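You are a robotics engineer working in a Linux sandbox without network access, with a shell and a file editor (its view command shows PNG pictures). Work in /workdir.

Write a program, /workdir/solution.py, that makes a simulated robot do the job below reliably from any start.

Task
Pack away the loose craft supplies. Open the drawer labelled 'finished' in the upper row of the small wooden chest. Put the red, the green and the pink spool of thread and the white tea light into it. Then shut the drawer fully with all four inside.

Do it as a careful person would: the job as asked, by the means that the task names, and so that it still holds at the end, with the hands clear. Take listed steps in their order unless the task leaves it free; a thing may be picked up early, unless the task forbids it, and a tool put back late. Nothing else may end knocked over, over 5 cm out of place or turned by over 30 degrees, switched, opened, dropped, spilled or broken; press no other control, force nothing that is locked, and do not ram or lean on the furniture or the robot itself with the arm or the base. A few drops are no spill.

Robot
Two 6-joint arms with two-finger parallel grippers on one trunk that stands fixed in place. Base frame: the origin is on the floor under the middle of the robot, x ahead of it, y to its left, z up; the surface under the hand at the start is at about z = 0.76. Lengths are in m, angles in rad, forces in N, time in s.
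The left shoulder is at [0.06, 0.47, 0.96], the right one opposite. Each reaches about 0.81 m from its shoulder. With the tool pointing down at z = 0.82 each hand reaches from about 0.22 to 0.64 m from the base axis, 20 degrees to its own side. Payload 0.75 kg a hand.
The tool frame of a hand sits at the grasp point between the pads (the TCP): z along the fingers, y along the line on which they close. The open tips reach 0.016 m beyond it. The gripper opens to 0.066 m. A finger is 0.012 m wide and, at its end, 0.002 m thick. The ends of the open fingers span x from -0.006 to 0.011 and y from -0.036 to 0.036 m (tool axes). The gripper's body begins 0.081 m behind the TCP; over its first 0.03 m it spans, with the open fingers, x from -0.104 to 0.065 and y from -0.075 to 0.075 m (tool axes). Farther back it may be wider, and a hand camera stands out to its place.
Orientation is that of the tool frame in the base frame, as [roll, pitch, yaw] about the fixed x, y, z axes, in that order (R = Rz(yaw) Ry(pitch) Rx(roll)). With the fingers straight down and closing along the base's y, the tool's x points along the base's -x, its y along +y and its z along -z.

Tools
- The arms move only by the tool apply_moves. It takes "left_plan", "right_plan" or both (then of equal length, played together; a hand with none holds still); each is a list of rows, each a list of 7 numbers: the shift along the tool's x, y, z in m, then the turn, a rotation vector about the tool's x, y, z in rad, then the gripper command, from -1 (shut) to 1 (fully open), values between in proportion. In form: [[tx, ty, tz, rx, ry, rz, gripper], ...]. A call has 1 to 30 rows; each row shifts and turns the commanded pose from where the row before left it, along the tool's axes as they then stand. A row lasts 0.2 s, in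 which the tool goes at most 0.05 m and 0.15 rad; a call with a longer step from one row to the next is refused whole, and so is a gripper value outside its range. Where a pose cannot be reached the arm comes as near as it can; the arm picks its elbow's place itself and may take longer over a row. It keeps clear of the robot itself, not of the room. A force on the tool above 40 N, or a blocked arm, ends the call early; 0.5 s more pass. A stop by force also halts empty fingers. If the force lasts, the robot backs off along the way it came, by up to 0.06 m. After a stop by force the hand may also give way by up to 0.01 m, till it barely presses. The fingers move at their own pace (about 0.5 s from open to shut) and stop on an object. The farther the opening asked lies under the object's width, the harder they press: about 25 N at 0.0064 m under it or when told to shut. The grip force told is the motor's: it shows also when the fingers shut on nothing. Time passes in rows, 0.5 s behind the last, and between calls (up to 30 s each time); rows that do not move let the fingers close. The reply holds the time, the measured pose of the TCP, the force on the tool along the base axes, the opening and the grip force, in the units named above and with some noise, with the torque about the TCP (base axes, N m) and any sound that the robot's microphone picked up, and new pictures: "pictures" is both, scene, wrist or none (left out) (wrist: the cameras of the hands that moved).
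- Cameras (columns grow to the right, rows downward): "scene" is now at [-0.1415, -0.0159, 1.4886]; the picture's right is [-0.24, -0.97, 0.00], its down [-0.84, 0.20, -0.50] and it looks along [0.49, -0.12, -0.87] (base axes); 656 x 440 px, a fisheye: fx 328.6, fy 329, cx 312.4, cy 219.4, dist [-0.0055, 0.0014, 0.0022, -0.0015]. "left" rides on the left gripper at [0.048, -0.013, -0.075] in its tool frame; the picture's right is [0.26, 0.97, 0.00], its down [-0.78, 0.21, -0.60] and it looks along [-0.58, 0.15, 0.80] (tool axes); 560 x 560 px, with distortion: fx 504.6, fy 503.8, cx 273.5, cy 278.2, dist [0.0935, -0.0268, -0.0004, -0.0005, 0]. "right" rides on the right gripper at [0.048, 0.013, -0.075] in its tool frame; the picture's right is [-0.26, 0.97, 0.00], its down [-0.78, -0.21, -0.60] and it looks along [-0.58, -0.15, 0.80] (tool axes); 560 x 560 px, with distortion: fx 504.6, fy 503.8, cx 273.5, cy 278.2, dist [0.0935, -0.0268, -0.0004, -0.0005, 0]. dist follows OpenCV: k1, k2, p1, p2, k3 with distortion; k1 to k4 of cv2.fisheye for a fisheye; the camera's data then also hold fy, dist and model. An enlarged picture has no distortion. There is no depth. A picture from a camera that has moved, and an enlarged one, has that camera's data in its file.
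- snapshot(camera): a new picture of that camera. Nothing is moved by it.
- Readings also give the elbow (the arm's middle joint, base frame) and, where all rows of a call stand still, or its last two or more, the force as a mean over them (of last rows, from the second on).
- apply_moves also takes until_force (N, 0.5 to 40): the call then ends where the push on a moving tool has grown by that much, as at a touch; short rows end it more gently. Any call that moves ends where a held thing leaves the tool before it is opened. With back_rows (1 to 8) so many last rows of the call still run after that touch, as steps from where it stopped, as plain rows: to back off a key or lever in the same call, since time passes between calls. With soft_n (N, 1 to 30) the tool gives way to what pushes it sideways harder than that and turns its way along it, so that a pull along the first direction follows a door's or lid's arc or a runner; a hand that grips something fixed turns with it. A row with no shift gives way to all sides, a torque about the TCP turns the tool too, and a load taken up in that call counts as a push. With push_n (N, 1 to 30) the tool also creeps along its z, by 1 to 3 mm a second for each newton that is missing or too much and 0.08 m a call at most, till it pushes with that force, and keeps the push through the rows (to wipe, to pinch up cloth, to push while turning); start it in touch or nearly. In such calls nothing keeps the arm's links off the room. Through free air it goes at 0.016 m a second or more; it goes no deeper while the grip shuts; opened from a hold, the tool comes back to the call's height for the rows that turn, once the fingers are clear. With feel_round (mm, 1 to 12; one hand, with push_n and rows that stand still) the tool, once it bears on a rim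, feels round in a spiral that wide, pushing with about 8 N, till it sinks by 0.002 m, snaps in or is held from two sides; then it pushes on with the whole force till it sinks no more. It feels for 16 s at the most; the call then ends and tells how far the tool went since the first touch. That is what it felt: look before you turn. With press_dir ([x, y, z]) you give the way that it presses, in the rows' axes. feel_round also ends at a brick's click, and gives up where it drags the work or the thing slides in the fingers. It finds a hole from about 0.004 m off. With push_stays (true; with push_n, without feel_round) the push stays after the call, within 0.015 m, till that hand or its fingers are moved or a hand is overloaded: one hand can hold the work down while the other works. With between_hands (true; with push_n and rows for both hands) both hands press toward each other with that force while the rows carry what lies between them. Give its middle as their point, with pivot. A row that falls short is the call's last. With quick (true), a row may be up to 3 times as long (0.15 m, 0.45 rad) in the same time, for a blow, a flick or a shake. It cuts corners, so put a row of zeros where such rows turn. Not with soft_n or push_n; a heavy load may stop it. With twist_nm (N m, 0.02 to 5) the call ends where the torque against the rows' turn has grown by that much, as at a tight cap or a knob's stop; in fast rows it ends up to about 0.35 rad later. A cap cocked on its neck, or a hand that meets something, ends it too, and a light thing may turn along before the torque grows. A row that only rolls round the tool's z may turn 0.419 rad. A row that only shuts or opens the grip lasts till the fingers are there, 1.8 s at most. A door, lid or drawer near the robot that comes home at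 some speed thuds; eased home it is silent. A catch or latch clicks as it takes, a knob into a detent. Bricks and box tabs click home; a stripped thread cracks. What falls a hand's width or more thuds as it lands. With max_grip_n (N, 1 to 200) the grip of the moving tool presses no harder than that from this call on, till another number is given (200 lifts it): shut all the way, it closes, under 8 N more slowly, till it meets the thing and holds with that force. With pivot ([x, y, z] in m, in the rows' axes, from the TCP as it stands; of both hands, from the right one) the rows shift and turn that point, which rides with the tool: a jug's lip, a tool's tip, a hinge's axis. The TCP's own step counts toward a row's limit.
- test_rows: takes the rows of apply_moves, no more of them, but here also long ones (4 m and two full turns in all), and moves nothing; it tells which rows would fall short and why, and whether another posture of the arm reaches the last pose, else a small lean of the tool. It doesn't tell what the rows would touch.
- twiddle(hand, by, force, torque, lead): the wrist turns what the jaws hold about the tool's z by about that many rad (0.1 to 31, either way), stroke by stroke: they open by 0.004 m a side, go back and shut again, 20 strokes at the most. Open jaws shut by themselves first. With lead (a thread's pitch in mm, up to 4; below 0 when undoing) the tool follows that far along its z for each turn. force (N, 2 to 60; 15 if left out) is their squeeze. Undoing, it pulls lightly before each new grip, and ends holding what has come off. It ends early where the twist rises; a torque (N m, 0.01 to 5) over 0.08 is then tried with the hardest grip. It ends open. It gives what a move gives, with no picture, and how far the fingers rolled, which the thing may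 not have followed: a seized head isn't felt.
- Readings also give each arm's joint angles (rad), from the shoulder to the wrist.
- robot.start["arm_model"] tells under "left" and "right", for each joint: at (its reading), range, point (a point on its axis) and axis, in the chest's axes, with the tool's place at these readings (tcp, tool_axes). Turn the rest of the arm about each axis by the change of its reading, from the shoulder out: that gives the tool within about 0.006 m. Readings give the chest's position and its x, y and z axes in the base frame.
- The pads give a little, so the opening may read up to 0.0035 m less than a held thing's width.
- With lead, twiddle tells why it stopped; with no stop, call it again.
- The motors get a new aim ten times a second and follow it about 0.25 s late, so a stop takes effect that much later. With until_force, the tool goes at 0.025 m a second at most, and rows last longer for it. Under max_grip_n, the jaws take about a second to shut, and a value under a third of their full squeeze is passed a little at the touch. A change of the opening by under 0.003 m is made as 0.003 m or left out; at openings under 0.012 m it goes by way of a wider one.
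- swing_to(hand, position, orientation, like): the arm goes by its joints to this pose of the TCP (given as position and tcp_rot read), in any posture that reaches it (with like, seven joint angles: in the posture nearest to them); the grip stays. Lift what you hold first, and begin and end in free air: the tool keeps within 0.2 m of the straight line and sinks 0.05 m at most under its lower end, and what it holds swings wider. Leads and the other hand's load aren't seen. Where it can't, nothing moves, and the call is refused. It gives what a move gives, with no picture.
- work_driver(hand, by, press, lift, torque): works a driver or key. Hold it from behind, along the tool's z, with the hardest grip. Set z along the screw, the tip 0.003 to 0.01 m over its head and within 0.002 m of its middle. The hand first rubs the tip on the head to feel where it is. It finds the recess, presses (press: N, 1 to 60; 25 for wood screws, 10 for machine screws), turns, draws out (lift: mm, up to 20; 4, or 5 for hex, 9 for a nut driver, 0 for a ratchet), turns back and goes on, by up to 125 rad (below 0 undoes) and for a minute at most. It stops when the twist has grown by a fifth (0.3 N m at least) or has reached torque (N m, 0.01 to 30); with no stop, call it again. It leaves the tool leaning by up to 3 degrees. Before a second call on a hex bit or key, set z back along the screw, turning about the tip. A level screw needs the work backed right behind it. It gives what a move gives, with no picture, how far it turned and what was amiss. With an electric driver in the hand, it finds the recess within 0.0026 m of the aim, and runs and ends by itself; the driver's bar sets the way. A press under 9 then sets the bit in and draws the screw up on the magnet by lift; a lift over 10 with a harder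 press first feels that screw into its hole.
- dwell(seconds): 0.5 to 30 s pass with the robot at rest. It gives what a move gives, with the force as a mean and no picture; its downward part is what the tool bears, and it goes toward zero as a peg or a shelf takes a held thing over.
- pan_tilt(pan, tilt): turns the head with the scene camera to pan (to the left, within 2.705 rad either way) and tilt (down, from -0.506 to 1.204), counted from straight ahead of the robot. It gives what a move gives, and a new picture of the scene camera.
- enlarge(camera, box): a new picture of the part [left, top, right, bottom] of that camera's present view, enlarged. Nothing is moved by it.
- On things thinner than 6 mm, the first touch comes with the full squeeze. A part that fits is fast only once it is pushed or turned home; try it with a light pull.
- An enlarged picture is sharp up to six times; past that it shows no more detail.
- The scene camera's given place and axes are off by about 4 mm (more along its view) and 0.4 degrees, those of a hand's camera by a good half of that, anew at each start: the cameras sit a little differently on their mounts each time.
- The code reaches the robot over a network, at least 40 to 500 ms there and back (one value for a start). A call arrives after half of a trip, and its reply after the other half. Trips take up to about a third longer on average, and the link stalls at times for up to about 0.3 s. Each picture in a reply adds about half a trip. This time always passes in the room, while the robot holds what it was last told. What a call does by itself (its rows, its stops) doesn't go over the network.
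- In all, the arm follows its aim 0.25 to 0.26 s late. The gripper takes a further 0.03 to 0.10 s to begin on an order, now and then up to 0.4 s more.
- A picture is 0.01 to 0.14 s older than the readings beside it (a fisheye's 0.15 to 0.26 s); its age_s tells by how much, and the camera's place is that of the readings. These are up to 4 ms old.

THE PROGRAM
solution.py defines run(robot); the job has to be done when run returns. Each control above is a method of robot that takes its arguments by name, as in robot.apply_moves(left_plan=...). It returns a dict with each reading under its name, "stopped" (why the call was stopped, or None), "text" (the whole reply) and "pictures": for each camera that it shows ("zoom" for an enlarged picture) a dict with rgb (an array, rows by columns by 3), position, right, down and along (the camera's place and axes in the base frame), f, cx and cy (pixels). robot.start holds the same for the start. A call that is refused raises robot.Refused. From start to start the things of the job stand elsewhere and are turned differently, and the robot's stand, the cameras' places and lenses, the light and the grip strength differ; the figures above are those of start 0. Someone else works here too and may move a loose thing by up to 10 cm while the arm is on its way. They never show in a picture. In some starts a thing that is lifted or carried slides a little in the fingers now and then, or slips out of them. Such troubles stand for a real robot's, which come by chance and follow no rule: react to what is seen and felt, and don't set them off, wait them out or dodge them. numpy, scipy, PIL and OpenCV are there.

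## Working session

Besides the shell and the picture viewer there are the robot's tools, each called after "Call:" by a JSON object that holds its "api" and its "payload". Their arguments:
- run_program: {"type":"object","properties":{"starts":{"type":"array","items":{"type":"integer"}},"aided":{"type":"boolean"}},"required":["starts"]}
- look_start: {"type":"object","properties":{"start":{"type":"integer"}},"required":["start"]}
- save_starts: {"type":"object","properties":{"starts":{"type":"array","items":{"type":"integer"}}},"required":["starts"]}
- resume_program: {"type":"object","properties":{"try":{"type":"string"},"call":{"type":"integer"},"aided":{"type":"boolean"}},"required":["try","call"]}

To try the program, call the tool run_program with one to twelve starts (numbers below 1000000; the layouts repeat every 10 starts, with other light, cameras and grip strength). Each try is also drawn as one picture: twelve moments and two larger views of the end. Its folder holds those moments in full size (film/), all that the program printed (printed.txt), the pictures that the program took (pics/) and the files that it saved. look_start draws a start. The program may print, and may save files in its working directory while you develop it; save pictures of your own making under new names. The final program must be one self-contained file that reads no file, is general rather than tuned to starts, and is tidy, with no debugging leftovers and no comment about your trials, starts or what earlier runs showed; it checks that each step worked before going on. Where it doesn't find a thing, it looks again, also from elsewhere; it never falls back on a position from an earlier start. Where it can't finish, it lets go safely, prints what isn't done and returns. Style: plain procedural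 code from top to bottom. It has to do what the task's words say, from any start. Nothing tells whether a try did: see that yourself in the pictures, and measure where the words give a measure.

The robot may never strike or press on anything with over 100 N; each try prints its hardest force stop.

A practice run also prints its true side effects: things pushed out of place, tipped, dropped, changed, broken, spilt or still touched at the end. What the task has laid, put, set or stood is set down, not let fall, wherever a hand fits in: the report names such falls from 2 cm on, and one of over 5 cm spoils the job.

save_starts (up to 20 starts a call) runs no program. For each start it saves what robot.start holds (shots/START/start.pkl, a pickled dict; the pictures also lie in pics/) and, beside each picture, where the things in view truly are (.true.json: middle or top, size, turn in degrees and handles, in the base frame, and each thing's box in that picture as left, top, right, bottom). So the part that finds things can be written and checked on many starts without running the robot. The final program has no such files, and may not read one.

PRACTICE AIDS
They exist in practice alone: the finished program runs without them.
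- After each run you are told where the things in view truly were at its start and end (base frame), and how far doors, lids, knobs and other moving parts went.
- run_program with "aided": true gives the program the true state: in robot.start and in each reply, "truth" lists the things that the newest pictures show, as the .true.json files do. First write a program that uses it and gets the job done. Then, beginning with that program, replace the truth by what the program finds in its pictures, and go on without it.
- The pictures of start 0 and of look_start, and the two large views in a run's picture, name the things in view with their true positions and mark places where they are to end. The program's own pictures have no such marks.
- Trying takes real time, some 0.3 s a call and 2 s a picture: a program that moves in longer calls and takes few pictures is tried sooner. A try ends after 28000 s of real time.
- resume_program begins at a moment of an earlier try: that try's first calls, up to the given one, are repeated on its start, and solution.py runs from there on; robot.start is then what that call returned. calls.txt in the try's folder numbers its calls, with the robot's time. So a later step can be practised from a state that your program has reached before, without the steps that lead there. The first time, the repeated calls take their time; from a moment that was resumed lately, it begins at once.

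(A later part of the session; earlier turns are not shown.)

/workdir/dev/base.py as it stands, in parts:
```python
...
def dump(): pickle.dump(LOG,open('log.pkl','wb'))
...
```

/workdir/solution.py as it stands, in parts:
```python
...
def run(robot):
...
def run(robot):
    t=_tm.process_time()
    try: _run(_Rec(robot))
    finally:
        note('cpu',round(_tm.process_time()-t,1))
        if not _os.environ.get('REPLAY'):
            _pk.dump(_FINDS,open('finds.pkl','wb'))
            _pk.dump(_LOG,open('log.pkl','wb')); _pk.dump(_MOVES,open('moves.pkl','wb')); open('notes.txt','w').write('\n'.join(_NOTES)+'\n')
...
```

```bash
cd /workdir; cat src/4_steps.py src/9_run.py
```

```text
# Getting about and looking

def travel(job, hand, goal):
    """Go to the pose by a clear way. Ends early if a load is lost."""
    loaded = holding(job, hand)
    for _ in range(4):
        way = route(job, hand, goal)
        note('no route', true_pose(job, hand)[0], goal[0]) if way is None else 0  #dev
        arrived = way and all(move(job, hand, pose) for pose in way) and miss(job, hand, goal) < 0.02
        if arrived or loaded and not holding(job, hand):
            return
    raise RuntimeError(f'the {hand} hand found no clear way')


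def park(job, hand):
    pose = np.array([0.30, 0.45 * SIDE[hand], 1.12]), attitude(0.0, 0.1)
    if miss(job, hand, pose) < 0.06:
        return
    if job['drawer'] is None:
        move(job, hand, pose)
    else:
        travel(job, hand, pose)


def free_pose(job, hand, pose):
    return in_reach(job, hand, pose) and room(job, hand_points(hand, job[hand]['gap']), stacked([pose]), obstacles(job))[0] > 0.02


def look_at_front(job, hand):
    view = hand_view(job, hand)
    if not job[hand]['measured']:
        measure_mount(job, view)
    return job[hand]['measured'] and measure_front(job, view)


def calibrate(job, hand):
    """Measure the arm's errors by looking at the chest's front from several poses."""
    side, done = SIDE[hand], 0
    target = at_cell(job, [0, -0.45 * CELLS[job['drawer']][1], 0])
    set_gap(job, hand, FULL_GAP)
    for x, y, z, tilt in ((-0.22, 0.13, 0.11, 0.3), (-0.17, 0.2, 0.03, 0.55), (-0.21, 0.0, 0.04, 0.5),
                          (-0.11, 0.03, 0.07, 0.3), (-0.2, 0.07, 0.13, 0.15), (-0.23, 0.16, 0.03, 0.6)):
        position = at_cell(job, [x, side * y, z])
        pose = position, attitude(np.arctan2(target[1] - position[1], target[0] - position[0] + 0.06) - 0.19 * side, tilt)
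        if done < 4 and free_pose(job, hand, pose):
            travel(job, hand, pose)
            done += look_at_front(job, hand)
    note('calibrated', hand, done, np.round(np.degrees(job['state'][JOINT_ERRORS[hand]]), 1), np.round(job['state'][ARM_SHIFT[hand]] * 1000, 1))  #dev
    if done < 2:
        raise RuntimeError(f'the {hand} hand could not make out the chest')
    job['calibrated'].add(hand)


def ready(job, hand):
    """Take the other arm aside, and measure this one if that has not been done."""
    park(job, OTHER[hand])
    if hand not in job['calibrated']:
        calibrate(job, hand)


def survey(job):
    """With both arms aside, note how the drawer stands and which things are on the table, and where."""
    for hand in SIDE:
        park(job, hand)
    measure_drawer(job)
    around = on_table(job, -0.13, 0.02)
    job['survey'] = head_view(job, around, 180)
    job['things'] = {}
    for name in [*THINGS, *(name for name in THINGS if name not in job['stowed'])]:
        thing = name not in job['things'] and find_on_table(job, job['survey'], name, around, (0.21, 0.49))
        if thing:
            job['things'][name] = thing
            job['stowed'].pop(name, None)


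def record_stowed(job, name, thing, seen):
    axes = chest_frame(job['state'])[1]
    job['stowed'][name] = {'middle': (thing['middle'] - at_drawer(job, np.zeros(3))) @ axes, 'axis': thing['axis'] @ axes, 'seen': seen}


def seen_in_drawer(job, name):
    return name in job['stowed'] and job['stowed'][name]['seen']


def missing(job, name):
    return name not in job['things'] and not seen_in_drawer(job, name)


def look_in_drawer(job, hand):
    """Note the things that the hand's camera sees in the drawer from where it is."""
    floor = at_drawer(job, [0.077, 0, DRAWER_FLOOR])
    view = behind_face(job, hand_view(job, hand), floor)
    for name in THINGS:
        thing = name not in job['things'] and find_thing(job, view, name, floor, (0.07, 0.042), floor[2])
        if thing:
            record_stowed(job, name, thing, True)
            note_truth('seen in drawer', thing['middle'], thing['axis'], name)  #dev
    note('in drawer', [(n[:5], np.round(t['middle'], 3).tolist(), round(float(t['axis'][2]), 1), t['seen']) for n, t in job['stowed'].items()])  #dev


def go_to_lookout(job, hand, position, yaw):
    """Take the open hand to the position, pointing down as steeply as it can. False if it cannot be there."""
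    ready(job, hand)
    set_gap(job, hand, FULL_GAP)
    for tilt in (0.0, 0.1, 0.2, 0.3, 0.4):
        pose = position, facing_chest(job, yaw * SIDE[hand], tilt)
        if free_pose(job, hand, pose):
            travel(job, hand, pose)
            return True
    return False


def search(job, name):
    """Look for the thing with the hands' cameras, into the open drawer and along the table."""
    for hand in (job['placer'], OTHER[job['placer']]):
        for x, y, z, yaw in ((-0.02, 0.06, 0.15, -0.6), (0.03, 0.0, 0.13, -0.2), (0.04, 0.06, 0.135, -1.9)):
            if missing(job, name) and go_to_lookout(job, hand, at_drawer(job, [x, y * SIDE[hand], z]), yaw):
                look_in_drawer(job, hand)
        for y in np.array([0.0, 0.17, 0.34]) * SIDE[hand]:
            if missing(job, name) and go_to_lookout(job, hand, on_table(job, -0.25, y) + 0.17 * UP, -0.25):
                thing = find_on_table(job, hand_view(job, hand), name, on_table(job, -0.1, y), (0.24, 0.2))
                if thing:
                    job['things'][name] = thing
                    job['stowed'].pop(name, None)


# The drawer

def knob_pose(job):
    rotation = facing_chest(job, 0.0, 0.9)
    return at_drawer(job, KNOB) - rotation @ [0.002, 0, 0.005], rotation


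def along_runners(job, pose, way):
    return pose[0] - way * chest_frame(job['state'])[1][:, 0], pose[1]


def go_to_knob(job, hand, gap):
    """Bring the open fingers to either side of the knob, by sight."""
    ready(job, hand)
    set_gap(job, hand, FULL_GAP)
    travel(job, hand, along_runners(job, knob_pose(job), 0.06))
    if not look_at_front(job, hand):
        return False
    set_gap(job, hand, gap)
    settle(job, hand, along_runners(job, knob_pose(job), 0.022))
    look_at_front(job, hand)
    return settle(job, hand, knob_pose(job), step=0.006)


def leave_knob(job, hand):
    """Draw the hand back and measure how far the drawer stands out now."""
    pose = true_pose(job, hand)
    out = drawn_out(job) + (knob_pose(job)[0] - pose[0])[0]
    move(job, hand, along_runners(job, pose, 0.06), 0.012)
    set_gap(job, hand, FULL_GAP)
    doubt_chest(job, np.clip(out, 0, DRAWER_TRAVEL), 0.001)
    look_at_front(job, hand)
    survey(job)


def open_drawer(job, hand):
    for _ in range(4):
        if drawn_out(job) > DRAWER_TRAVEL - 0.003:
            return
        if go_to_knob(job, hand, 0.04) and 0.011 < squeeze(job, hand, 20) < 0.024:
            start, out = true_pose(job, hand), drawn_out(job)
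            for goal, step in ((DRAWER_TRAVEL - 0.01, 0.007), (DRAWER_TRAVEL + 0.001, 0.003), (DRAWER_TRAVEL + 0.001, 0.003)):
                if goal - out > (start[0] - true_pose(job, hand)[0])[0] + 0.002:
                    move(job, hand, along_runners(job, start, goal - out), step)
        set_gap(job, hand, 0.04)
        leave_knob(job, hand)
    if drawn_out(job) < DRAWER_TRAVEL - 0.005:
        raise RuntimeError('the drawer did not open fully')


def shut_drawer(job, hand):
    """Ease the drawer home with a fingertip on each side of its knob."""
    for beyond in (0.002, 0.004, 0.006, 0.006):
        if go_to_knob(job, hand, 0.034):
            home = along_runners(job, knob_pose(job), -drawn_out(job) - 0.005)
            if drawn_out(job) > 0.012:
                move(job, hand, along_runners(job, home, 0.012), 0.006)
            move(job, hand, along_runners(job, home, -beyond), 0.002)
        leave_knob(job, hand)
        if drawn_out(job) < DRAWER_SHUT:
            return
    raise RuntimeError('the drawer did not shut fully')


# Taking and setting down

def sight(job, hand, name, within):
    """Look at the thing with the hand's camera. Gives how far it is from where it was thought, or None."""
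    before = job['things'][name]
    thing = find_thing(job, hand_view(job, hand), name, before['middle'], (within, within), table_height(job))
    if thing is None:
        return None
    job['things'][name] = thing
    note_truth('sight', thing['middle'], thing['axis'], name)  #dev
    return max(np.linalg.norm(thing['middle'] - before['middle']), 0.03 * np.linalg.norm(np.cross(thing['axis'], before['axis'])))


def load_shifted(job, hand):
    """Look at how the load sits in the fingers. True if it has slid or turned in them, or is gone."""
    view = hand_view(job, hand)
    if not holding(job, hand):
        return True
    load, grid, (position, rotation) = job[hand]['load'], np.arange(-0.018, 0.019, 0.003), true_pose(job, hand)
    view = behind_face(job, view, position + rotation @ load['middle'])
    note_truth('load', position + rotation @ load['middle'], rotation @ load['axis'], load['name'], rotation)  #dev
    likeness = likeness_to(view, load['name'])
    fit = fit_thing(view, load['name'], likeness, load['middle'], load['axis'], [0.002, 0.0005, 0.002, 0.02, 0.08, 0.02], 18)
    if fit['share'] < 0.8:
        tries = [(load['middle'] + [x, 0, z], turn([0, swing, 0]) @ load['axis'], [0.003, 0.0005, 0.003, 0.02, 0.15, 0.02])
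                 for x, z, swing in itertools.product(grid, grid, np.arange(-5, 6) * 0.25)]
        fit = best_match(view, load['name'], likeness, *map(np.array, zip(*tries)))
    if fit is None or fit['share'] < 0.8 or fit['hits'] < 16:
        note('load not made out')  #dev
        return False
    shift, ray = fit['middle'] - load['middle'], unit(load['middle'] - view['eye'])
    shifted = np.linalg.norm(shift - 0.7 * (shift @ ray) * ray) > 0.0022 or abs(fit['axis'] @ load['axis']) < np.cos(0.12)
    note('load', shifted, np.round(load['middle'] * 1000, 1), np.round(shift * 1000, 1), 'swing', round(np.cross(load['axis'], fit['axis'])[1], 2), fit['hits'], round(fit['share'], 2), job[hand]['gap'])  #dev
    if shifted:
        load.update(middle=fit['middle'] * [1, 0, 1], axis=unit(fit['axis'] * [1, 0, 1]))
    return shifted


def close_in(job, hand, name, grasp):
    """Bring the open fingers round the thing, looking at it all the way. False if it is not where it was."""
    for stage, (within, allowed) in enumerate(((0.021, 0.015), (0.015, 0.008), (0.012, 0.005))):
        moved = sight(job, hand, name, within)
        in_place = stage == 2 if moved is None else moved < allowed
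        thing, rotation = job['things'][name], grasp[1]
        if stage < 2 and not stands(thing):
            back, across, _ = thing['axis'] @ rotation
            rotation = turn(-np.arcsin(np.clip(across, -1, 1)) * np.sign(back) * UP) @ rotation
        grasp = grip_point(name, thing) - rotation @ PADS, rotation
        goal = grasp if stage else approach(hand, grasp)[1]
        if not in_place or miss(job, hand, goal) > 0.0025 and not settle(job, hand, goal, 0.002):
            note('not where expected', name, stage, moved)  #dev
            return False
    return True


def pick_up(job, hand, name, grasp):
    """Take the thing and lift it a little. Tells whether it is in the hand."""
    ready(job, hand)
    set_gap(job, hand, open_gap(name))
    far = approach(hand, grasp)[0]
    travel(job, hand, far)
    if not (close_in(job, hand, name, grasp) and LEAST_HOLD < squeeze(job, hand, 12) < 2 * THINGS[name][0] + 0.003):
        note('bad grip', job[hand]['gap']) if job[hand]['grip'] == -1 else 0  #dev
        set_gap(job, hand, open_gap(name))
        move(job, hand, far, 0.012)
        job['misses'] += 1
        return False
    position, rotation = true_pose(job, hand)
    job[hand]['load'], job['misses'] = load_of(name, job['things'].pop(name), (position, rotation)), 0
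    move(job, hand, (position + 0.015 * UP - 0.015 * rotation[:, 2], rotation), 0.01)
    load_shifted(job, hand)
    return holding(job, hand)


def touch_down(job, hand, pose):
    """Lower the load till it bears, and loosen the fingers. Gives the thing as it is left."""
    load = job[hand]['load']
    for _ in range(2):
        if true_pose(job, hand)[0][2] > pose[0][2] + 0.0005:
            move(job, hand, (pose[0] - 0.001 * UP, pose[1]), 0.002)
    position, rotation = true_pose(job, hand)
    note('touch', np.round((position - pose[0]) * 1000, 1))  #dev
    set_gap(job, hand, loose_gap(load['name']))
    job[hand]['load'] = None
    return {'middle': position + rotation @ load['middle'], 'axis': rotation @ load['axis']}


def set_on_table(job, hand):
    """Set the load down on a bare place, and draw the hand back."""
    name, near = job[hand]['load']['name'], true_pose(job, hand)[0]
    for last in (False, False, True):
        pose = plan_setting(job, hand, job[hand]['load'], near)
        if pose is None:
            raise RuntimeError(f'there is no free place for the {name}')
        travel(job, hand, (pose[0] + 0.025 * UP, pose[1]))
        shifted = load_shifted(job, hand)
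        if not holding(job, hand):
            return
        if last or not shifted:
            break
    settle(job, hand, (pose[0] + 0.003 * UP, pose[1]), 0.0025, 0.005)
    if holding(job, hand):
        job['things'][name] = touch_down(job, hand, pose)
    set_gap(job, hand, open_gap(name))
    move(job, hand, approach(hand, true_pose(job, hand))[0], 0.012)


def plan_fetch(job, name, out=None):
    """The hand and the grasp that best move the thing to a handier place, or None."""
    thing, options = job['things'][name], []
    tilts = [0.45, 0.3, 0.15, 0.6, 0.75, 0.9] if stands(thing) else [0.72, 0.62, 0.45, 0.3, 0.1, -0.2]
    for hand in SIDE:
        grasp = plan_grasp(job, hand, name, tilts, out)
        if grasp and plan_setting(job, hand, load_of(name, thing, grasp), thing['middle']):
            off = abs(np.arctan2(-grasp[1][2, 0], -grasp[1][2, 2]) - tilts[0])
            options.append((stretch(job, hand, grasp) + 0.2 * off + 0.03 * (hand not in job['calibrated']), hand, grasp))
    return min(options)[1:] if options else None


def fetch(job, name):
    """Stand the thing where the drawer's hand takes it well. False if no hand can get at it."""
    plan = plan_fetch(job, name)
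    while plan and plan[0] not in job['calibrated']:
        ready(job, plan[0])
        plan = plan_fetch(job, name)
    if plan is None:
        return False
    hand, grasp = plan
    note('fetch', name, hand, np.round(grasp[0], 3))  #dev
    if pick_up(job, hand, name, grasp):
        set_on_table(job, hand)
    return True


def go_down(job, hand, way):
    """Follow the way into the drawer while all goes well. Gives the number of poses reached."""
    for i, pose in enumerate(way[:-1]):
        if not settle(job, hand, pose, 0.003 if i < 2 else 0.0022, 0.008):
            return i
        if i in (0, len(way) - 2) and load_shifted(job, hand):
            return i
    return len(way) if settle(job, hand, (way[-1][0] + 0.002 * UP, way[-1][1]), 0.002, 0.004) else len(way) - 1


def put_in(job, hand, berth):
    """Stand the load in the drawer and draw the hand out again; if that fails, set it back on the table."""
    name = job[hand]['load']['name']
    for _ in range(4):
        way, space = plan_in_drawer(job, hand, job[hand]['load'], berth)
        if space < 0.001 or askew(job[hand]['load'], way[-1][1]) > 0.4:
            continue
        travel(job, hand, way[0])
        reached = go_down(job, hand, way) if holding(job, hand) else 0
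        note('reached', reached, 'of', len(way))  #dev
        if reached == len(way):
            record_stowed(job, name, touch_down(job, hand, way[-1]), False)
        for i in reversed(range(min(reached, len(way) - 1))):
            move(job, hand, way[i], 0.008)
            if i == 3 and not holding(job, hand):
                look_in_drawer(job, hand)
        if not holding(job, hand):
            return
        if reached:
            break
    set_on_table(job, hand)


def in_the_way(job, name):
    """Whether the open drawer would hide the thing or keep the hands from it."""
    x, y, _ = (job['things'][name]['middle'] - on_table(job, 0, 0)) @ chest_frame(job['state'])[1]
    return x > -0.08 and abs(y) < 0.1 or plan_fetch(job, name, DRAWER_TRAVEL) is None


def clear_the_way(job):
    for name in THINGS:
        for _ in range(6):
            if name not in job['things'] or not in_the_way(job, name) or not fetch(job, name):
                break
            survey(job)


def stow(job, hand, name):
    """Get the thing into the drawer from wherever it is found; leave it if it cannot be found or got at."""
    for _ in range(8):
        if seen_in_drawer(job, name):
            return
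        open_drawer(job, hand)
        search(job, name)
        if name not in job['things']:
            return
        berth = choose_berth(job, hand, name)
        grasp = stands(job['things'][name]) and plan_grasp(job, hand, name, berth[4] + np.array([0.0, -0.08, 0.08]))
        if grasp and pick_up(job, hand, name, grasp):
            put_in(job, hand, berth)
        elif not grasp and not fetch(job, name):
            return
        survey(job)


def let_go(job, hand):
    """Lower any load where it is till it reaches what lies under it, loosen the fingers and take the arm aside."""
    arm = job[hand]
    for _ in range(30):
        if not holding(job, hand):
            break
        pose, name = true_pose(job, hand), arm['load']['name']
        space = room(job, hand_points(hand, arm['gap'], arm['load']), stacked([pose]), obstacles(job), 0.015)[0]
        if space < 0.008 or not settle(job, hand, (pose[0] - (space - 0.005) * UP, pose[1]), 0.003) and holding(job, hand):
            job['things'][name] = touch_down(job, hand, true_pose(job, hand))
    set_gap(job, hand, arm['gap'] + 0.006)
    arm['load'] = None
    park(job, hand)


# The job

def prepare(robot):
    job = {'robot': robot, 'state': np.zeros(len(DOUBT)), 'covariance': np.diag(DOUBT ** 2), 'drawer': None, 'placer': None,
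           'things': {}, 'stowed': {}, 'calibrated': set(), 'misses': 0, 'chance': np.random.default_rng(0)}
    job['state'][DRAWN_OUT], job['state'][CHEST][2] = 0.0005, TABLE
    for hand in SIDE:
        job[hand] = describe_arm(robot.start, hand)
    take_readings(job, robot.start)
    _STATE['job'] = job  #dev
    return job


def do_job(job):
    """Do whatever is still to be done, from looking round to shutting the drawer."""
    for hand in SIDE:
        park(job, hand)
    if job['drawer'] is None:
        find_chest(job)
        read_labels(job)
        job['placer'] = 'left' if at_cell(job, np.zeros(3))[1] > -0.02 else 'right'
    survey(job)
    ready(job, job['placer'])
    survey(job)
    clear_the_way(job)
    for name in 2 * list(THINGS):
        stow(job, job['placer'], name)
    shut_drawer(job, job['placer'])


def run(robot):
    job, troubles = prepare(robot), (RuntimeError, ValueError, robot.Refused)
    for _ in range(3):
        try:
            do_job(job)
            if len(job['stowed']) == len(THINGS):
                print('Done: the three spools and the tea light are in the drawer, and it is shut.')
                return
        except troubles as trouble:
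            print(f'Trouble: {trouble}.')
            for hand in SIDE:
                with contextlib.suppress(*troubles):
                    let_go(job, hand)
    print('Not finished. Not in the drawer:', ', '.join(name for name in THINGS if name not in job['stowed']) or 'nothing')
    if job['drawer'] is not None and drawn_out(job) >= DRAWER_SHUT:
        print('The drawer is not shut.')
```

```bash
cd /workdir; sed -n 20,165p src/2_vision.py; cat dev/build.py; cat dev/inject.py; cat dev/ev.sh dev/r.sh
```

```text
def project(view, points):
    local = (points - view['eye']) @ view['axes']
    flat = local[..., :2] / np.maximum(local[..., 2:], 0.01)
    square, lens = np.sum(flat * flat, -1, keepdims=True), view['lens']
    if view['fisheye']:
        radius = np.sqrt(square) + 1e-12
        angle = np.arctan(radius)
        scale = angle / radius * (1 + sum(k * angle ** (2 * i + 2) for i, k in enumerate(lens)))
    else:
        square = np.minimum(square, 1.5)
        scale = 1 + lens[0] * square + lens[1] * square ** 2
    return flat * scale * view['focus'] + view['centre']


def sample(image, pixels, outside=0.0):
    flat = pixels.reshape(-1, pixels.shape[-2], 2).astype(np.float32)
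    parts = [cv2.remap(image, flat[i:i + 30000], None, cv2.INTER_LINEAR, borderValue=outside) for i in range(0, len(flat), 30000)]
    return np.concatenate(parts).reshape(pixels.shape[:-1])


def cover(image, pixels):
    cv2.fillConvexPoly(image, cv2.convexHull(np.clip(pixels, -5000, 5000).astype(np.int32)), 1.0)


def corrected(job, view, state=None):
    """The view with its camera where it truly is."""
    state = job['state'] if state is None else state
    if view['hand'] is None:
        error = state[HEAD_ERROR]
        return dict(view, eye=view['eye'] + view['axes'] @ error[3:], axes=view['axes'] @ turn(error[:3]))
    position, rotation = true_pose(job, view['hand'], view['angles'], state)
    position, rotation = position + state[LOOK_ERROR][3:], turn(state[LOOK_ERROR][:3]) @ rotation
    return dict(view, eye=position + rotation @ view['eye'], axes=rotation @ view['axes'])


def finger_tip(gap, depth):
    """The corners of a finger's outline, from its tip back by depth, in the tool frame."""
    near, far = np.array([0.0089, gap / 2, 0.016]), np.array([-0.0015, gap / 2, 0.016])
    return np.array([near + depth * np.array([0.135, 0.65, -1]), near, far, far + depth * np.array([-0.355, 0.097, -1])])


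def hand_view(job, hand):
    """A new picture of the hand's camera, placed in the tool frame, with the fingers masked."""
    arm = job[hand]
    reply = send(job, hand, [[0] * 6 + [arm['grip']]], pictures='wrist')
    view = make_view(reply['pictures'][hand])
    rotation = Rotation.from_euler('xyz', reply[hand + '_tcp_rot']).as_matrix()
    view.update(hand=hand, angles=arm['angles'], axes=rotation.T @ view['axes'],
                eye=rotation.T @ (view['eye'] - reply[hand + '_position']) + arm['mount'])
    if arm['measured']:
        mask_fingers(view, arm['gap'])
    return view


def mask_fingers(view, gap):
    corners = np.vstack([finger_tip(gap, 0.06), [[0.022, gap / 2 + 0.006, -0.044]]])
    for side in (1, -1):
        cover(view['hidden'], project(view, corners * [1, side, 1]))
    view['hidden'] = cv2.dilate(view['hidden'], np.ones((7, 7)))


def aim_head(job, pan, tilt):
    job['head'] = make_view(job['robot'].pan_tilt(pan=pan, tilt=tilt)['pictures']['scene'])


def head_view(job, point, half):
    """An enlarged picture of the head camera, half pixels to each side of the point."""
    size = np.array(job['head']['light'].shape[::-1])
    middle = np.clip(project(job['head'], np.array(point)), half, size - half)
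    box = [int(x) for x in np.r_[middle - half, middle + half]]
    return make_view(job['robot'].enlarge(camera='scene', box=box)['pictures']['zoom'])


# Outlines

def outward(loops):
    along = unit(np.roll(loops, -1, -2) - np.roll(loops, 1, -2))
    normals = np.stack([along[..., 1], -along[..., 0]], -1)
    return normals * np.sign(np.sum(normals * (loops - loops.mean(-2, keepdims=True)), (-2, -1), keepdims=True))


def polygon(corners, counts):
    """Points along a closed polygon, and which of them lie clear of its corners."""
    sides = [np.linspace(a, b, n, endpoint=False) for a, b, n in zip(corners, np.roll(corners, -1, 0), counts)]
    return np.vstack(sides), np.concatenate([np.arange(n) > 0 for n in counts]).astype(float)


def contrast(view, feature, inner, outer, signs, most):
    """How far the feature falls from the inner to the outer pixels, summed over an outline."""
    free = sample(view['hidden'], inner, 1.0) + sample(view['hidden'], outer, 1.0) < 0.01
    return np.sum(np.clip((sample(feature, inner) - sample(feature, outer)) * signs, -most, most) * free, -1)


def fit_outline(view, feature, outline, signs, mean, covariance, ranges, least, start=None):
    """Fit the values that outline() turns into loops of pixels to the feature's edges.

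    signs is 1 where the feature is higher inside, -1 where it is lower and 0 for unused points.
    Gives the values, their covariance, the number of points on an edge and their share of those in view.
    """
    root, signs = np.linalg.cholesky(covariance), signs.ravel()
    x = np.zeros(len(mean)) if start is None else np.linalg.solve(root, start - mean)
    for width in ranges:
        loops = outline(mean + root @ x)
        pixels, normals = loops.reshape(-1, 2), outward(loops).reshape(-1, 2)
        steps = np.arange(-width - 1.5, width + 1.6, 0.5)
        lines = pixels[:, None] + normals[:, None] * steps[:, None]
        profiles, blocked = sample(feature, lines) * signs[:, None], sample(view['hidden'], lines, 1.0) > 0.01
        falls = (profiles[:, :-6] - profiles[:, 6:]) * ~(blocked[:, :-6] | blocked[:, 6:])
        steps = steps[3:-3]
        best = np.argmax(falls * (1 - 0.4 * (steps / width) ** 2), 1)
        peaks = falls[np.arange(len(pixels)), best]
        weights = np.maximum(falls - 0.6 * peaks[:, None], 0) * (np.abs(steps - steps[best, None]) < 2.6)
        offsets = weights @ steps / np.maximum(weights.sum(1), 1e-9)
        seen = (signs != 0) & ~blocked[:, len(steps) // 2:len(steps) // 2 + 7].any(1)
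        found = seen & (peaks > least)
        slopes = np.stack([np.sum((outline(mean + root @ (x + 0.01 * e)).reshape(-1, 2) - pixels) * normals, 1) / 0.01
                           for e in np.eye(len(x))], 1)
        change = np.zeros(len(x))
        for scale in (width, width / 2, width / 4, width / 4):
            weights = found / (1 + ((offsets - slopes @ change) / max(scale, 1.0)) ** 2) ** 2 / 2
            information = slopes.T @ (slopes * weights[:, None]) + np.eye(len(x))
            change = np.linalg.solve(information, slopes.T @ (weights * offsets) - x)
        x = x + change
    hits = int(np.sum(found & (np.abs(offsets - slopes @ change) < 0.5 * width)))
    note_fit(view, outline(mean + root @ x), pixels + normals * offsets[:, None], found, np.abs(offsets - slopes @ change) < 0.5 * width)  #dev
    return mean + root @ x, root @ np.linalg.inv(information) @ root.T, hits, hits / max(seen.sum(), 1)


def measure_mount(job, view):
    """Find where the hand's camera truly sits, from the outline of the open fingers."""
    arm = job[view['hand']]
    loop, signs = polygon(finger_tip(arm['gap'], 0.02), (10, 8, 10, 4))
    loops, signs = np.array([loop, loop * [1, -1, 1]]), np.tile(-signs * (np.arange(32) < 28), 2)
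    shift, _, _, share = fit_outline(view, view['light'], lambda x: project(view, loops - x), signs,
                                     np.zeros(3), np.eye(3) * 0.003 ** 2, (30, 15, 8, 4), 0.15)
    note('mount', np.round(shift * 1000, 1), share)  #dev
    if share > 0.6:
        arm['mount'], arm['measured'], view['eye'] = shift, True, view['eye'] + shift
        mask_fingers(view, arm['gap'])


# The chest

def front_outlines(state, eye):
import sys,glob,re
src=''.join(open(f).read() for f in sorted(glob.glob('/workdir/src/[0-9]*.py')))
if len(sys.argv)>1 and sys.argv[1]=='final':
    src=''.join(l for l in src.splitlines(True) if not l.rstrip().endswith('#dev'))
else:
    if len(sys.argv)>1: src+=open(sys.argv[1]).read().replace('MODES=%s','MODES=%r'%sys.argv[2:])
    src+=open('/workdir/dev/devlib.py').read()
open('/workdir/solution.py','w').write(src); compile(src,'solution.py','exec'); print(len(src.splitlines()),'lines')

# ---- dev only: fault injection for testing the recovery code
_F={}
_prepare=prepare
def prepare(robot):
    job=_prepare(robot); rng=np.random.default_rng(int(robot.start['pictures']['scene']['rgb'].sum()))
    _F.update(rng=rng,mode=str(rng.choice(MODES)),names=set(rng.choice(list(THINGS),2,replace=False)),left={})
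    note('ALERT plan',_F['mode'],[n[:5] for n in _F['names']])
    return job
_send=send
def send(job,hand,rows,**options):
    load=job[hand]['load']
    if _F['mode']=='drop' and load and load['name'] in _F['names'] and any(any(r[:6]) for r in rows):
        left=_F['left'].setdefault(load['name'],int(_F['rng'].integers(2,38)))
        _F['left'][load['name']]-=len(rows)
        if left<len(rows):
            rows=[list(r) for r in rows]; _F['names'].discard(load['name'])
            rows=(rows[:left]+[[0]*6+[2*(job[hand]['gap']+0.009)/FULL_GAP-1]]+rows[left:]+[[0]*6+[-1]]*3)
            note('ALERT drop',load['name'][:5],np.round(true_pose(job,hand)[0],2),left,len(rows))
            if len(rows)>30: _send(job,hand,rows[:10],**options); rows=rows[10:]
    return _send(job,hand,rows,**options)
_squeeze=squeeze
def squeeze(job,hand,force):
    _F['was']=None
    if _F['mode']=='slide' and force==12 and _F['rng'].random()<0.5:
        p,R=_F['was']=true_pose(job,hand); r=_F['rng']; sw=r.uniform(-0.35,0.15); dz=r.uniform(0,0.005); R2=R@turn([0,-sw,0])
        goal=p+R@PADS-R2@PADS+dz*UP,R2
        if in_reach(job,hand,goal): move(job,hand,goal,0.006); note('ALERT slide',round(sw,2),round(dz,4))
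    return _squeeze(job,hand,force)
_load_of=load_of
def load_of(name,thing,pose):
    was,_F['was']=_F.get('was'),None
    return _load_of(name,thing,was or pose)
_clear=clear_the_way
def clear_the_way(job):
    if _F['mode']=='odd' and not _F.get('skipped'):
        _F['skipped']=True; note('ALERT skip clearing'); return
    return _clear(job)
_survey=survey
def survey(job):
    if _F['mode']=='odd' and at_cell(job,np.zeros(3))[1]<0.03 and job['placer']=='left': job['placer']='right'; note('ALERT mirror')
    return _survey(job)
_go_down=go_down
def go_down(job,hand,way):
    if _F['mode']=='raise' and job[hand]['load']['name'] in _F['names']:
        _F['names'].discard(job[hand]['load']['name']); note('ALERT raise in go_down'); raise RuntimeError('test')
    return _go_down(job,hand,way)
import os as _o
MODES=%s
#!/bin/bash
for d in "$@"; do echo "== $d: $(grep -e 'load True' -e 'not made' -e 'reached' -e 'not where' -e 'bad grip' -e fetch -e 'no route' -e stopped -e 'no angles' -e ALERT $d/notes.txt | grep -v -E 'reached ([0-9]+) of \1$' | sed -E 's/\[ *([0-9]+) t=[0-9]+\] /\1:/' | cut -c1-75 | tr '\n' ';')"; done
#!/bin/bash
# notes of a run between two calls: dev/r.sh run from to [grep -v pattern]
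grep -v -e '    survey' -e "${4:-zzzz}" $1/notes.txt | awk -F'[][]' -v a=$2 -v b=$3 '{split($2,c," "); if (c[1]>=a && c[1]<=b) print}' | cut -c1-165
```

```bash
cd /workdir; dev/ev.sh runs/020_start341 runs/020_start342 runs/020_start349; for r in 341 342 349; do echo; cat runs/020_start$r/printed.txt | tail -8; done
```

```text
== runs/020_start341: 0:ALERT plan drop ['red s', 'white'];51:fetch red spool right [ 0.474 -0.147  0.801];86:ALERT drop red s [ 0.36 -0.12  0.83] 6 16;88:reached 0 of 10;91:fetch red spool left [ 0.366 -0.093  0.783];94:not where expected red spool 0 0.028775364638427153;99:fetch red spool left [ 0.366 -0.093  0.783];102:not where expected red spool 0 0.02877553370686393;107:fetch red spool left [ 0.366 -0.093  0.783];110:not where expected red spool 0 0.028704601801423913;115:fetch red spool right [ 0.367 -0.104  0.784];126:load not made out;128:load not made out;137:fetch red spool right [ 0.297 -0.105  0.784];147:load not made out;149:load not made out;160:fetch red spool right [ 0.296 -0.039  0.784];170:load not made out;172:load not made out;181:fetch green spool right [ 0.454 -0.093  0.802];247:fetch pink spool left [0.506 0.233 0.801];309:fetch white tea light left [0.403 0.074 0.782];320:ALERT drop white [0.36 0.08 0.88] 4 14;367:fetch red spool right [ 0.295 -0.128  0.784];378:load not made out;380:load not made out;389:fetch red spool right [ 0.295 -0.039  0.784];400:load not made out;402:load not made out;410:fetch red spool right [ 0.369 -0.041  0.784];421:load not made out;423:load not made out;
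== runs/020_start342: 0:ALERT plan drop ['red s', 'pink '];51:ALERT drop red s [ 0.46 -0.03  0.98] 2 9;53:reached 0 of 9;65:fetch red spool right [ 0.436 -0.204  0.786];75:load not made out;77:load not made out;91:not where expected red spool 1 None;188:ALERT drop pink  [0.49 0.19 0.96] 4 10;190:reached 0 of 7;193:fetch white tea light left [0.393 0.09  0.784];231:load True [ 6. -0. 13.] [-6.9  0.2 -3.6] swing 0.94 24 0.83 0.0372;231:reached 0 of 7;237:load True [-0.9  0.   9.4] [ 6.5 -0.1  5.2] swing -0.95 30 1.0 0.0372;
== runs/020_start349: 0:ALERT plan drop ['green', 'pink '];95:fetch green spool right [ 0.37  -0.263  0.801];109:ALERT drop green [ 0.32 -0.14  0.83] 0 11;115:fetch green spool right [ 0.358 -0.137  0.784];125:stopped stopped in row 3 (right hand): the held thing left the tool; th;130:fetch green spool right [ 0.354 -0.137  0.784];142:load not made out;144:load not made out;209:ALERT drop pink  [ 0.5  -0.02  0.95] 0 5;210:reached 3 of 7;243:load not made out;

The red spool slipped out of the fingers.
The white tea light slipped out of the fingers.
Not finished. Not in the drawer: red spool

The red spool slipped out of the fingers.
The pink spool slipped out of the fingers.
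Not finished. Not in the drawer: pink spool

The green spool slipped out of the fingers.
The green spool slipped out of the fingers.
The pink spool slipped out of the fingers.
Done: the three spools and the tea light are in the drawer, and it is shut.
```

```bash
cd /workdir; dev/r.sh runs/020_start341 86 180 'front\|way\| move' | head -90
```

```text
[ 86 t=151]   truth load red s err [-0.9 -2.3  2.1] [-2.2 -2.2 -0.8] tilt 0 true 0
[ 86 t=151] load False [10.8  0.  15.9] [ 1.7  0.3 -0.6] swing -0.04 33 1.0 0.0247
[ 86 t=151] ALERT drop red s [ 0.36 -0.12  0.83] 6 16
[ 88 t=159] reached 0 of 10
[ 91 t=165] fetch red spool left [ 0.366 -0.093  0.783]
[ 94 t=175]   match red s [ 0.3689 -0.1054  0.775 ] az-0.00 35 0.97 f0.98 (33 0.92)
[ 94 t=175]   truth sight red s err [-2.9 -2.6  0.8]  tilt 90 true 90
[ 94 t=175] not where expected red spool 0 0.028775364638427153
[ 99 t=183] fetch red spool left [ 0.366 -0.093  0.783]
[102 t=192]   match red s [ 0.3685 -0.1055  0.774 ] az-0.00 35 0.97 f0.97 (33 0.92)
[102 t=192]   truth sight red s err [-3.3 -2.6 -0.1]  tilt 90 true 90
[102 t=192] not where expected red spool 0 0.02877553370686393
[107 t=200] fetch red spool left [ 0.366 -0.093  0.783]
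[110 t=209]   match red s [ 0.3681 -0.1058  0.7744] az-0.00 35 0.97 f0.98 (34 0.94)
[110 t=209]   truth sight red s err [-3.7 -2.9  0.2]  tilt 90 true 90
[110 t=209] not where expected red spool 0 0.028704601801423913
[115 t=217] fetch red spool right [ 0.367 -0.104  0.784]
[118 t=226]   match red s [ 0.3693 -0.1032  0.773 ] az-0.01 36 1.00 f1.00 (31 0.86)
[118 t=226]   truth sight red s err [-2.4 -0.2 -1.1]  tilt 90 true 90
[121 t=230]   match red s [ 0.3696 -0.1026  0.773 ] az-0.01 36 1.00 f1.00 (29 0.81)
[121 t=230]   truth sight red s err [-2.1  0.4 -1.1]  tilt 90 true 90
[123 t=233]   match red s [ 0.3714 -0.1023  0.7736] az0.00 31 0.86 f0.98 (31 0.86)
[123 t=233]   truth sight red s err [-0.3  0.7 -0.5]  tilt 90 true 90
[126 t=238]   truth load red s err [-0.4  1.6 -0.3] [-0.3  1.5  0.5] tilt 90 true 90
[126 t=238] load not made out
[128 t=241]   truth load red s err [ 0.4  1.7 -0.7] [-0.9  1.1  1.3] tilt 90 true 90
[128 t=241] load not made out
[131 t=245] touch [ 0.6 -0.3 -0.3]
[137 t=256] fetch red spool right [ 0.297 -0.105  0.784]
[140 t=264]   match red s [ 0.2992 -0.1025  0.7738] az-0.00 36 1.00 f1.00 (15 0.42)
[140 t=264]   truth sight red s err [-1.5  1.4 -0.3]  tilt 90 true 90
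[142 t=267]   match red s [ 0.2993 -0.1032  0.7728] az-0.00 36 1.00 f1.00 (13 0.36)
[142 t=267]   truth sight red s err [-1.5  0.8 -1.3]  tilt 90 true 90
[144 t=270]   match red s [ 0.3007 -0.1027  0.7726] az0.00 27 0.75 f0.95 (14 0.39)
[144 t=270]   truth sight red s err [-0.   1.3 -1.5]  tilt 90 true 90
[147 t=275]   truth load red s err [-0.6  1.3 -1.5] [0.3 1.4 1.5] tilt 89 true 89
[147 t=275] load not made out
[149 t=278]   truth load red s err [-0.9  0.8 -0.6] [-0.   1.2  0.7] tilt 90 true 90
[149 t=278] load not made out
[154 t=284] touch [1.8 2.6 0.7]
[160 t=297] fetch red spool right [ 0.296 -0.039  0.784]
[163 t=305]   match red s [ 0.2981 -0.0361  0.7741] az-0.00 36 1.00 f1.00 (15 0.42)
[163 t=305]   truth sight red s err [-0.6  0.9 -0. ]  tilt 90 true 90
[165 t=309]   match red s [ 0.2977 -0.0369  0.7723] az-0.00 36 1.00 f1.00 (14 0.39)
[165 t=309]   truth sight red s err [-1.   0.1 -1.8]  tilt 90 true 90
[167 t=312]   match red s [ 0.2977 -0.0361  0.7731] az-0.00 33 0.92 f0.99 (11 0.31)
[167 t=312]   truth sight red s err [-1.   0.9 -1. ]  tilt 90 true 90
[170 t=317]   truth load red s err [-2.8 -1.2 -1.8] [2.9 1.9 0.6] tilt 89 true 89
[170 t=317] load not made out
[172 t=320]   truth load red s err [-3.1 -0.5 -2.7] [3.9 1.  1.1] tilt 90 true 91
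[172 t=320] load not made out
[175 t=324] touch [ 0.4 -0.  -1.1]
```

```bash
cd /workdir; cat dev/devlib.py; cat dev/wp.py; cat dev/load.py; ls runs/020_start341 | head; ls runs/020_start341/pics | wc -l
```

```text
# ---- dev only
import pickle as _pk, time as _tm, os as _os
np.set_printoptions(precision=4, suppress=True, linewidth=200)
_LOG=[]; _NOTES=[]; _FITS=[]; _STATE={'job':None,'calls':0,'t':0}
def note(*a): _NOTES.append(f"[{_STATE['calls']:3d} t={_STATE['t']:.0f}] "+' '.join(str(x) for x in a))
_MOVES=[]
def note_move(job,hand,goal,reply,before,after):
    _MOVES.append((_STATE['calls'],hand,before,after,job[hand]['angles'],job[hand]['load'] is not None))
    p,R=true_pose(job,hand)
    note('   move',hand[0],np.round(goal[0],3),'err',np.round((p-goal[0])*1000,1),'rot',round(np.degrees(np.linalg.norm(turn_between(R,goal[1]))),1),'F',round(float(np.linalg.norm(reply[hand+'_ft_force']))) if reply else None,'gap',job[hand]['gap'],'q5',job[hand]['angles'][4])
def note_fit(view,loops,pts,found,hit): _FITS.append((_STATE['calls'],view['rgb'],view['hidden'],loops,pts,found,hit))
def note_match(view,name,fits):
    fits=sorted(fits,key=lambda f:-f['hits']*f['share'])
    note('  match' if view['hand'] else '    survey',name[:5],*[f"{np.round(f['middle'],4)} az{f['axis'][2]:.2f} {f['hits']} {f['share']:.2f} f{f['filled']:.2f}" for f in fits[:1]],*[f"({f['hits']} {f['share']:.2f})" for f in fits[1:2]])
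def _offset():
    job=_STATE['job']
    for m,kw,o in _LOG[::-1]:
        for t in o.get('truth',[]):
            if t['name']=='finished drawer': return at_cell(job,np.zeros(3))-[t['centre'][0]+t['now']-0.0585,t['centre'][1],0.856]
def note_truth(tag,middle,axis,name,R=None):
    T=[t for t in _LOG[-1][2].get('truth',[]) if t['name']==('tea light' if name==TEA_LIGHT else 'thread spool')]
    if T:
        t=min(T,key=lambda t:np.linalg.norm(np.array(t['centre'])-middle)); e=middle-t['centre']+([0,0,0.004] if name==TEA_LIGHT else 0)-_offset()
        note('  truth',tag,name[:5],'err',np.round(e*1000,1),'' if R is None else np.round(R.T@e*1000,1),'tilt',round(np.degrees(np.arccos(min(abs(axis[2]),1)))),'true',t.get('tilt'))
_INK=[]
def note_ink(ink): _INK.append(ink)
class _Rec:
    def __init__(s,robot): s.r=robot; s.start=robot.start; s.Refused=robot.Refused; _LOG.append(('start',{},robot.start))
    def __getattr__(s,name):
        def call(**kw):
            o=getattr(s.r,name)(**kw); _LOG.append((name,kw,o)); _STATE['calls']+=1; _STATE['t']=o.get('time',_STATE['t']); return o
        return call
_run=run
def run(robot):
    t=_tm.process_time()
    try: _run(_Rec(robot))
    finally:
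        note('cpu',round(_tm.process_time()-t,1))
        if not _os.environ.get('REPLAY'):
            _pk.dump(_FINDS,open('finds.pkl','wb'))
            _pk.dump(_LOG,open('log.pkl','wb')); _pk.dump(_MOVES,open('moves.pkl','wb')); open('notes.txt','w').write('\n'.join(_NOTES)+'\n')
_FINDS=[]; _find=find_thing
def find_thing(job,view,name,around,within,floor):
    r=_find(job,view,name,around,within,floor)
    if job is not None and 'state' in job: _FINDS.append((_STATE['calls'],job['state'].copy(),job['drawer'],{k:view[k] for k in('eye','axes','hand','angles') if k in view},cv2.imencode('.png',np.uint8(view['hidden']>0))[1],name,around,within,floor,r,_offset() if 'truth' in _LOG[0][2] else 0))
    return r
# wrist pictures of a run: wp.py rundir from to [size cols]; prints truth
import sys,pickle,cv2,numpy as np
d,a,b=sys.argv[1],int(sys.argv[2]),int(sys.argv[3]); size=int(sys.argv[4]) if len(sys.argv)>4 else 330; cols=int(sys.argv[5]) if len(sys.argv)>5 else 4
L=pickle.load(open(d+'/log.pkl','rb')); ims=[]
for i,(m,kw,o) in enumerate(L):
    if a<=i<=b:
        for k,p in (o.get('pictures') or {}).items():
            if k in('left','right') or (k=='zoom' and len(sys.argv)>6):
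                im=cv2.resize(p['rgb'][...,::-1],(size,size),interpolation=cv2.INTER_AREA); im=im[::-1,::-1].copy() if k!='zoom' else im
                cv2.putText(im,str(i),(5,22),0,0.7,(0,255,255),2); ims.append(im)
                print(i,'; '.join(f"{t['name'][:6]} {np.round(np.array(t['centre'])*1000).astype(int).tolist()}"+(f" t{t['tilt']}" if 'tilt' in t else '')+(f" now{t['now']}" if 'now' in t else '') for t in o.get('truth',[]) if t['name'] in('thread spool','tea light','finished drawer','findings chest')))
ims+=[np.zeros_like(ims[0])]*(-len(ims)%cols); cv2.imwrite('view/a.png',np.vstack([np.hstack(ims[i:i+cols]) for i in range(0,len(ims),cols)]))
# exec this for offline work: program + dev helpers
import glob,os,pickle,sys,time
os.environ['REPLAY']='1'
exec(compile(''.join(open(f).read() for f in sorted(glob.glob('/workdir/src/[0-9]*.py')))+open('/workdir/dev/devlib.py').read(),'prog','exec'))
def draw_fit(f,size=None):
    n,rgb,hid,loops,pts,found,hit=f; im=rgb[...,::-1].copy(); im[hid>0]=im[hid>0]*0.7+[50,0,0]
    for q in loops.reshape(-1,2): cv2.circle(im,tuple(np.int32(np.clip(q,-1e4,1e4)*16)),12,(255,128,0),-1,cv2.LINE_AA,4)
    for q,g,h in zip(pts,found,hit):
        if g: cv2.circle(im,tuple(np.int32(q*16)),20,(0,255,0) if h else (0,0,255),-1,cv2.LINE_AA,4)
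    cv2.putText(im,str(n),(5,25),0,0.8,(0,255,255),2)
    return cv2.resize(im,(size,size),interpolation=cv2.INTER_AREA) if size else im
def sheet(ims,cols,out='view/a.png'):
    ims=list(ims); ims+=[np.zeros_like(ims[0])]*(-len(ims)%cols); cv2.imwrite(out,np.vstack([np.hstack(ims[i:i+cols]) for i in range(0,len(ims),cols)]))
class Done(Exception): pass
class Replay:
    Refused=KeyError
    def __init__(s,d): s.L=pickle.load(open(d+'/log.pkl','rb')); s.start=s.L[0][2]; s.i=0
    def __getattr__(s,name):
        def call(**kw):
            s.i+=1
            if s.i>=len(s.L) or s.L[s.i][0]!=name or ('pictures' in kw)!=('pictures' in s.L[s.i][1]): raise Done(f'diverged at {s.i}')
            return s.L[s.i][2]
        return call
def replay(d):
    _NOTES.clear(); _FITS.clear(); _LOG.clear(); _STATE['calls']=0; r=Replay(d)
    try: run(r)
    except Done as e: print(e)
    return r
calls.txt
film
film.png
finds.pkl
log.pkl
moves.pkl
notes.txt
pics
printed.txt
solution.py
342
```

```bash
cd /workdir; cat > /tmp/rp.py <<'EOF'
# replay a run with its own solution.py; pickle the job at each fetch/plan call number given
import os,sys,pickle,copy
os.environ['REPLAY']='1'
d=sys.argv[1]; wanted=[int(a) for a in sys.argv[2:]]
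exec(compile(open(d+'/solution.py').read(),'prog','exec'))
class Done(Exception): pass
class Replay:
    Refused=KeyError
    def __init__(s,d): s.L=pickle.load(open(d+'/log.pkl','rb')); s.start=s.L[0][2]; s.i=0
    def __getattr__(s,name):
        def call(**kw):
            if s.i in wanted:
                job=_STATE['job']; out[s.i]=copy.deepcopy({k:v for k,v in job.items() if k!='robot'})
                if len(out)==len(wanted): raise Done('all')
            s.i+=1
            if s.i>=len(s.L) or s.L[s.i][0]!=name or ('pictures' in kw)!=('pictures' in s.L[s.i][1]): raise Done(f'diverged at {s.i}')
            return s.L[s.i][2]
        return call
out={}
try: run(Replay(d))
except Done as e: print(e)
pickle.dump(out,open('/tmp/jobs_%s.pkl'%d[-3:],'wb')); print(list(out))
EOF
cp /tmp/rp.py dev/rp.py; time python3 dev/rp.py runs/020_start341 91 115 137 160 367 | tail -3; grep 'survey red' runs/020_start341/notes.txt | cut -c1-120 | head -20
```

```text
The white tea light slipped out of the fingers.
all
[91, 115, 137, 160, 367]
[  9 t=5]     survey red s [ 0.4727 -0.1423  0.7805] az1.00 36 1.00 f0.94 (22 0.61)
[ 21 t=32]     survey red s [ 0.4749 -0.145   0.7809] az1.00 36 1.00 f0.92 (21 0.58)
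[ 42 t=71]     survey red s [ 0.4749 -0.145   0.7811] az1.00 36 1.00 f0.93 (22 0.61)
[ 74 t=129]     survey red s [ 0.3733 -0.1275  0.7818] az1.00 35 0.97 f0.86 (21 0.58)
[ 91 t=165]     survey red s [ 0.3684 -0.0961  0.7741] az0.00 36 1.00 f0.99 (36 1.00)
[ 99 t=183]     survey red s [ 0.3684 -0.0962  0.7741] az0.00 36 1.00 f0.99 (36 1.00)
[107 t=200]     survey red s [ 0.3682 -0.0962  0.774 ] az0.00 36 1.00 f0.99 (36 1.00)
[115 t=217]     survey red s [ 0.3686 -0.1031  0.7741] az-0.00 36 1.00 f1.00 (36 1.00)
[137 t=256]     survey red s [ 0.2982 -0.1037  0.7739] az-0.00 36 1.00 f1.00 (28 0.78)
[160 t=297]     survey red s [ 0.2965 -0.0371  0.774 ] az-0.00 36 1.00 f1.00 (28 0.78)
[181 t=335]     survey red s [ 0.2966 -0.1268  0.7741] az-0.00 36 1.00 f1.00 (29 0.81)
[203 t=372]     survey red s [ 0.2961 -0.1266  0.7745] az-0.00 36 1.00 f1.00 (28 0.78)
[247 t=437]     survey red s [ 0.2961 -0.1267  0.7744] az-0.00 36 1.00 f1.00 (28 0.78)
[271 t=477]     survey red s [ 0.2966 -0.1269  0.7741] az-0.00 36 1.00 f1.00 (28 0.78)
[309 t=532]     survey red s [ 0.2966 -0.1268  0.7741] az-0.00 36 1.00 f1.00 (29 0.81)
[326 t=566]     survey red s [ 0.2966 -0.1269  0.7741] az-0.00 36 1.00 f1.00 (28 0.78)
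[367 t=627]     survey red s [ 0.2966 -0.1268  0.7741] az-0.00 36 1.00 f1.00 (29 0.81)
[389 t=665]     survey red s [ 0.2961 -0.0372  0.7739] az-0.00 36 1.00 f1.00 (28 0.78)
[410 t=703]     survey red s [ 0.3701 -0.0391  0.7743] az-0.00 36 1.00 f1.00 (30 0.83)
[432 t=742]     survey red s [ 0.3187 -0.0994  0.7742] az-0.00 36 1.00 f1.00 (28 0.78)
real	0m27.062s
user	0m27.786s
sys	0m0.822s
```

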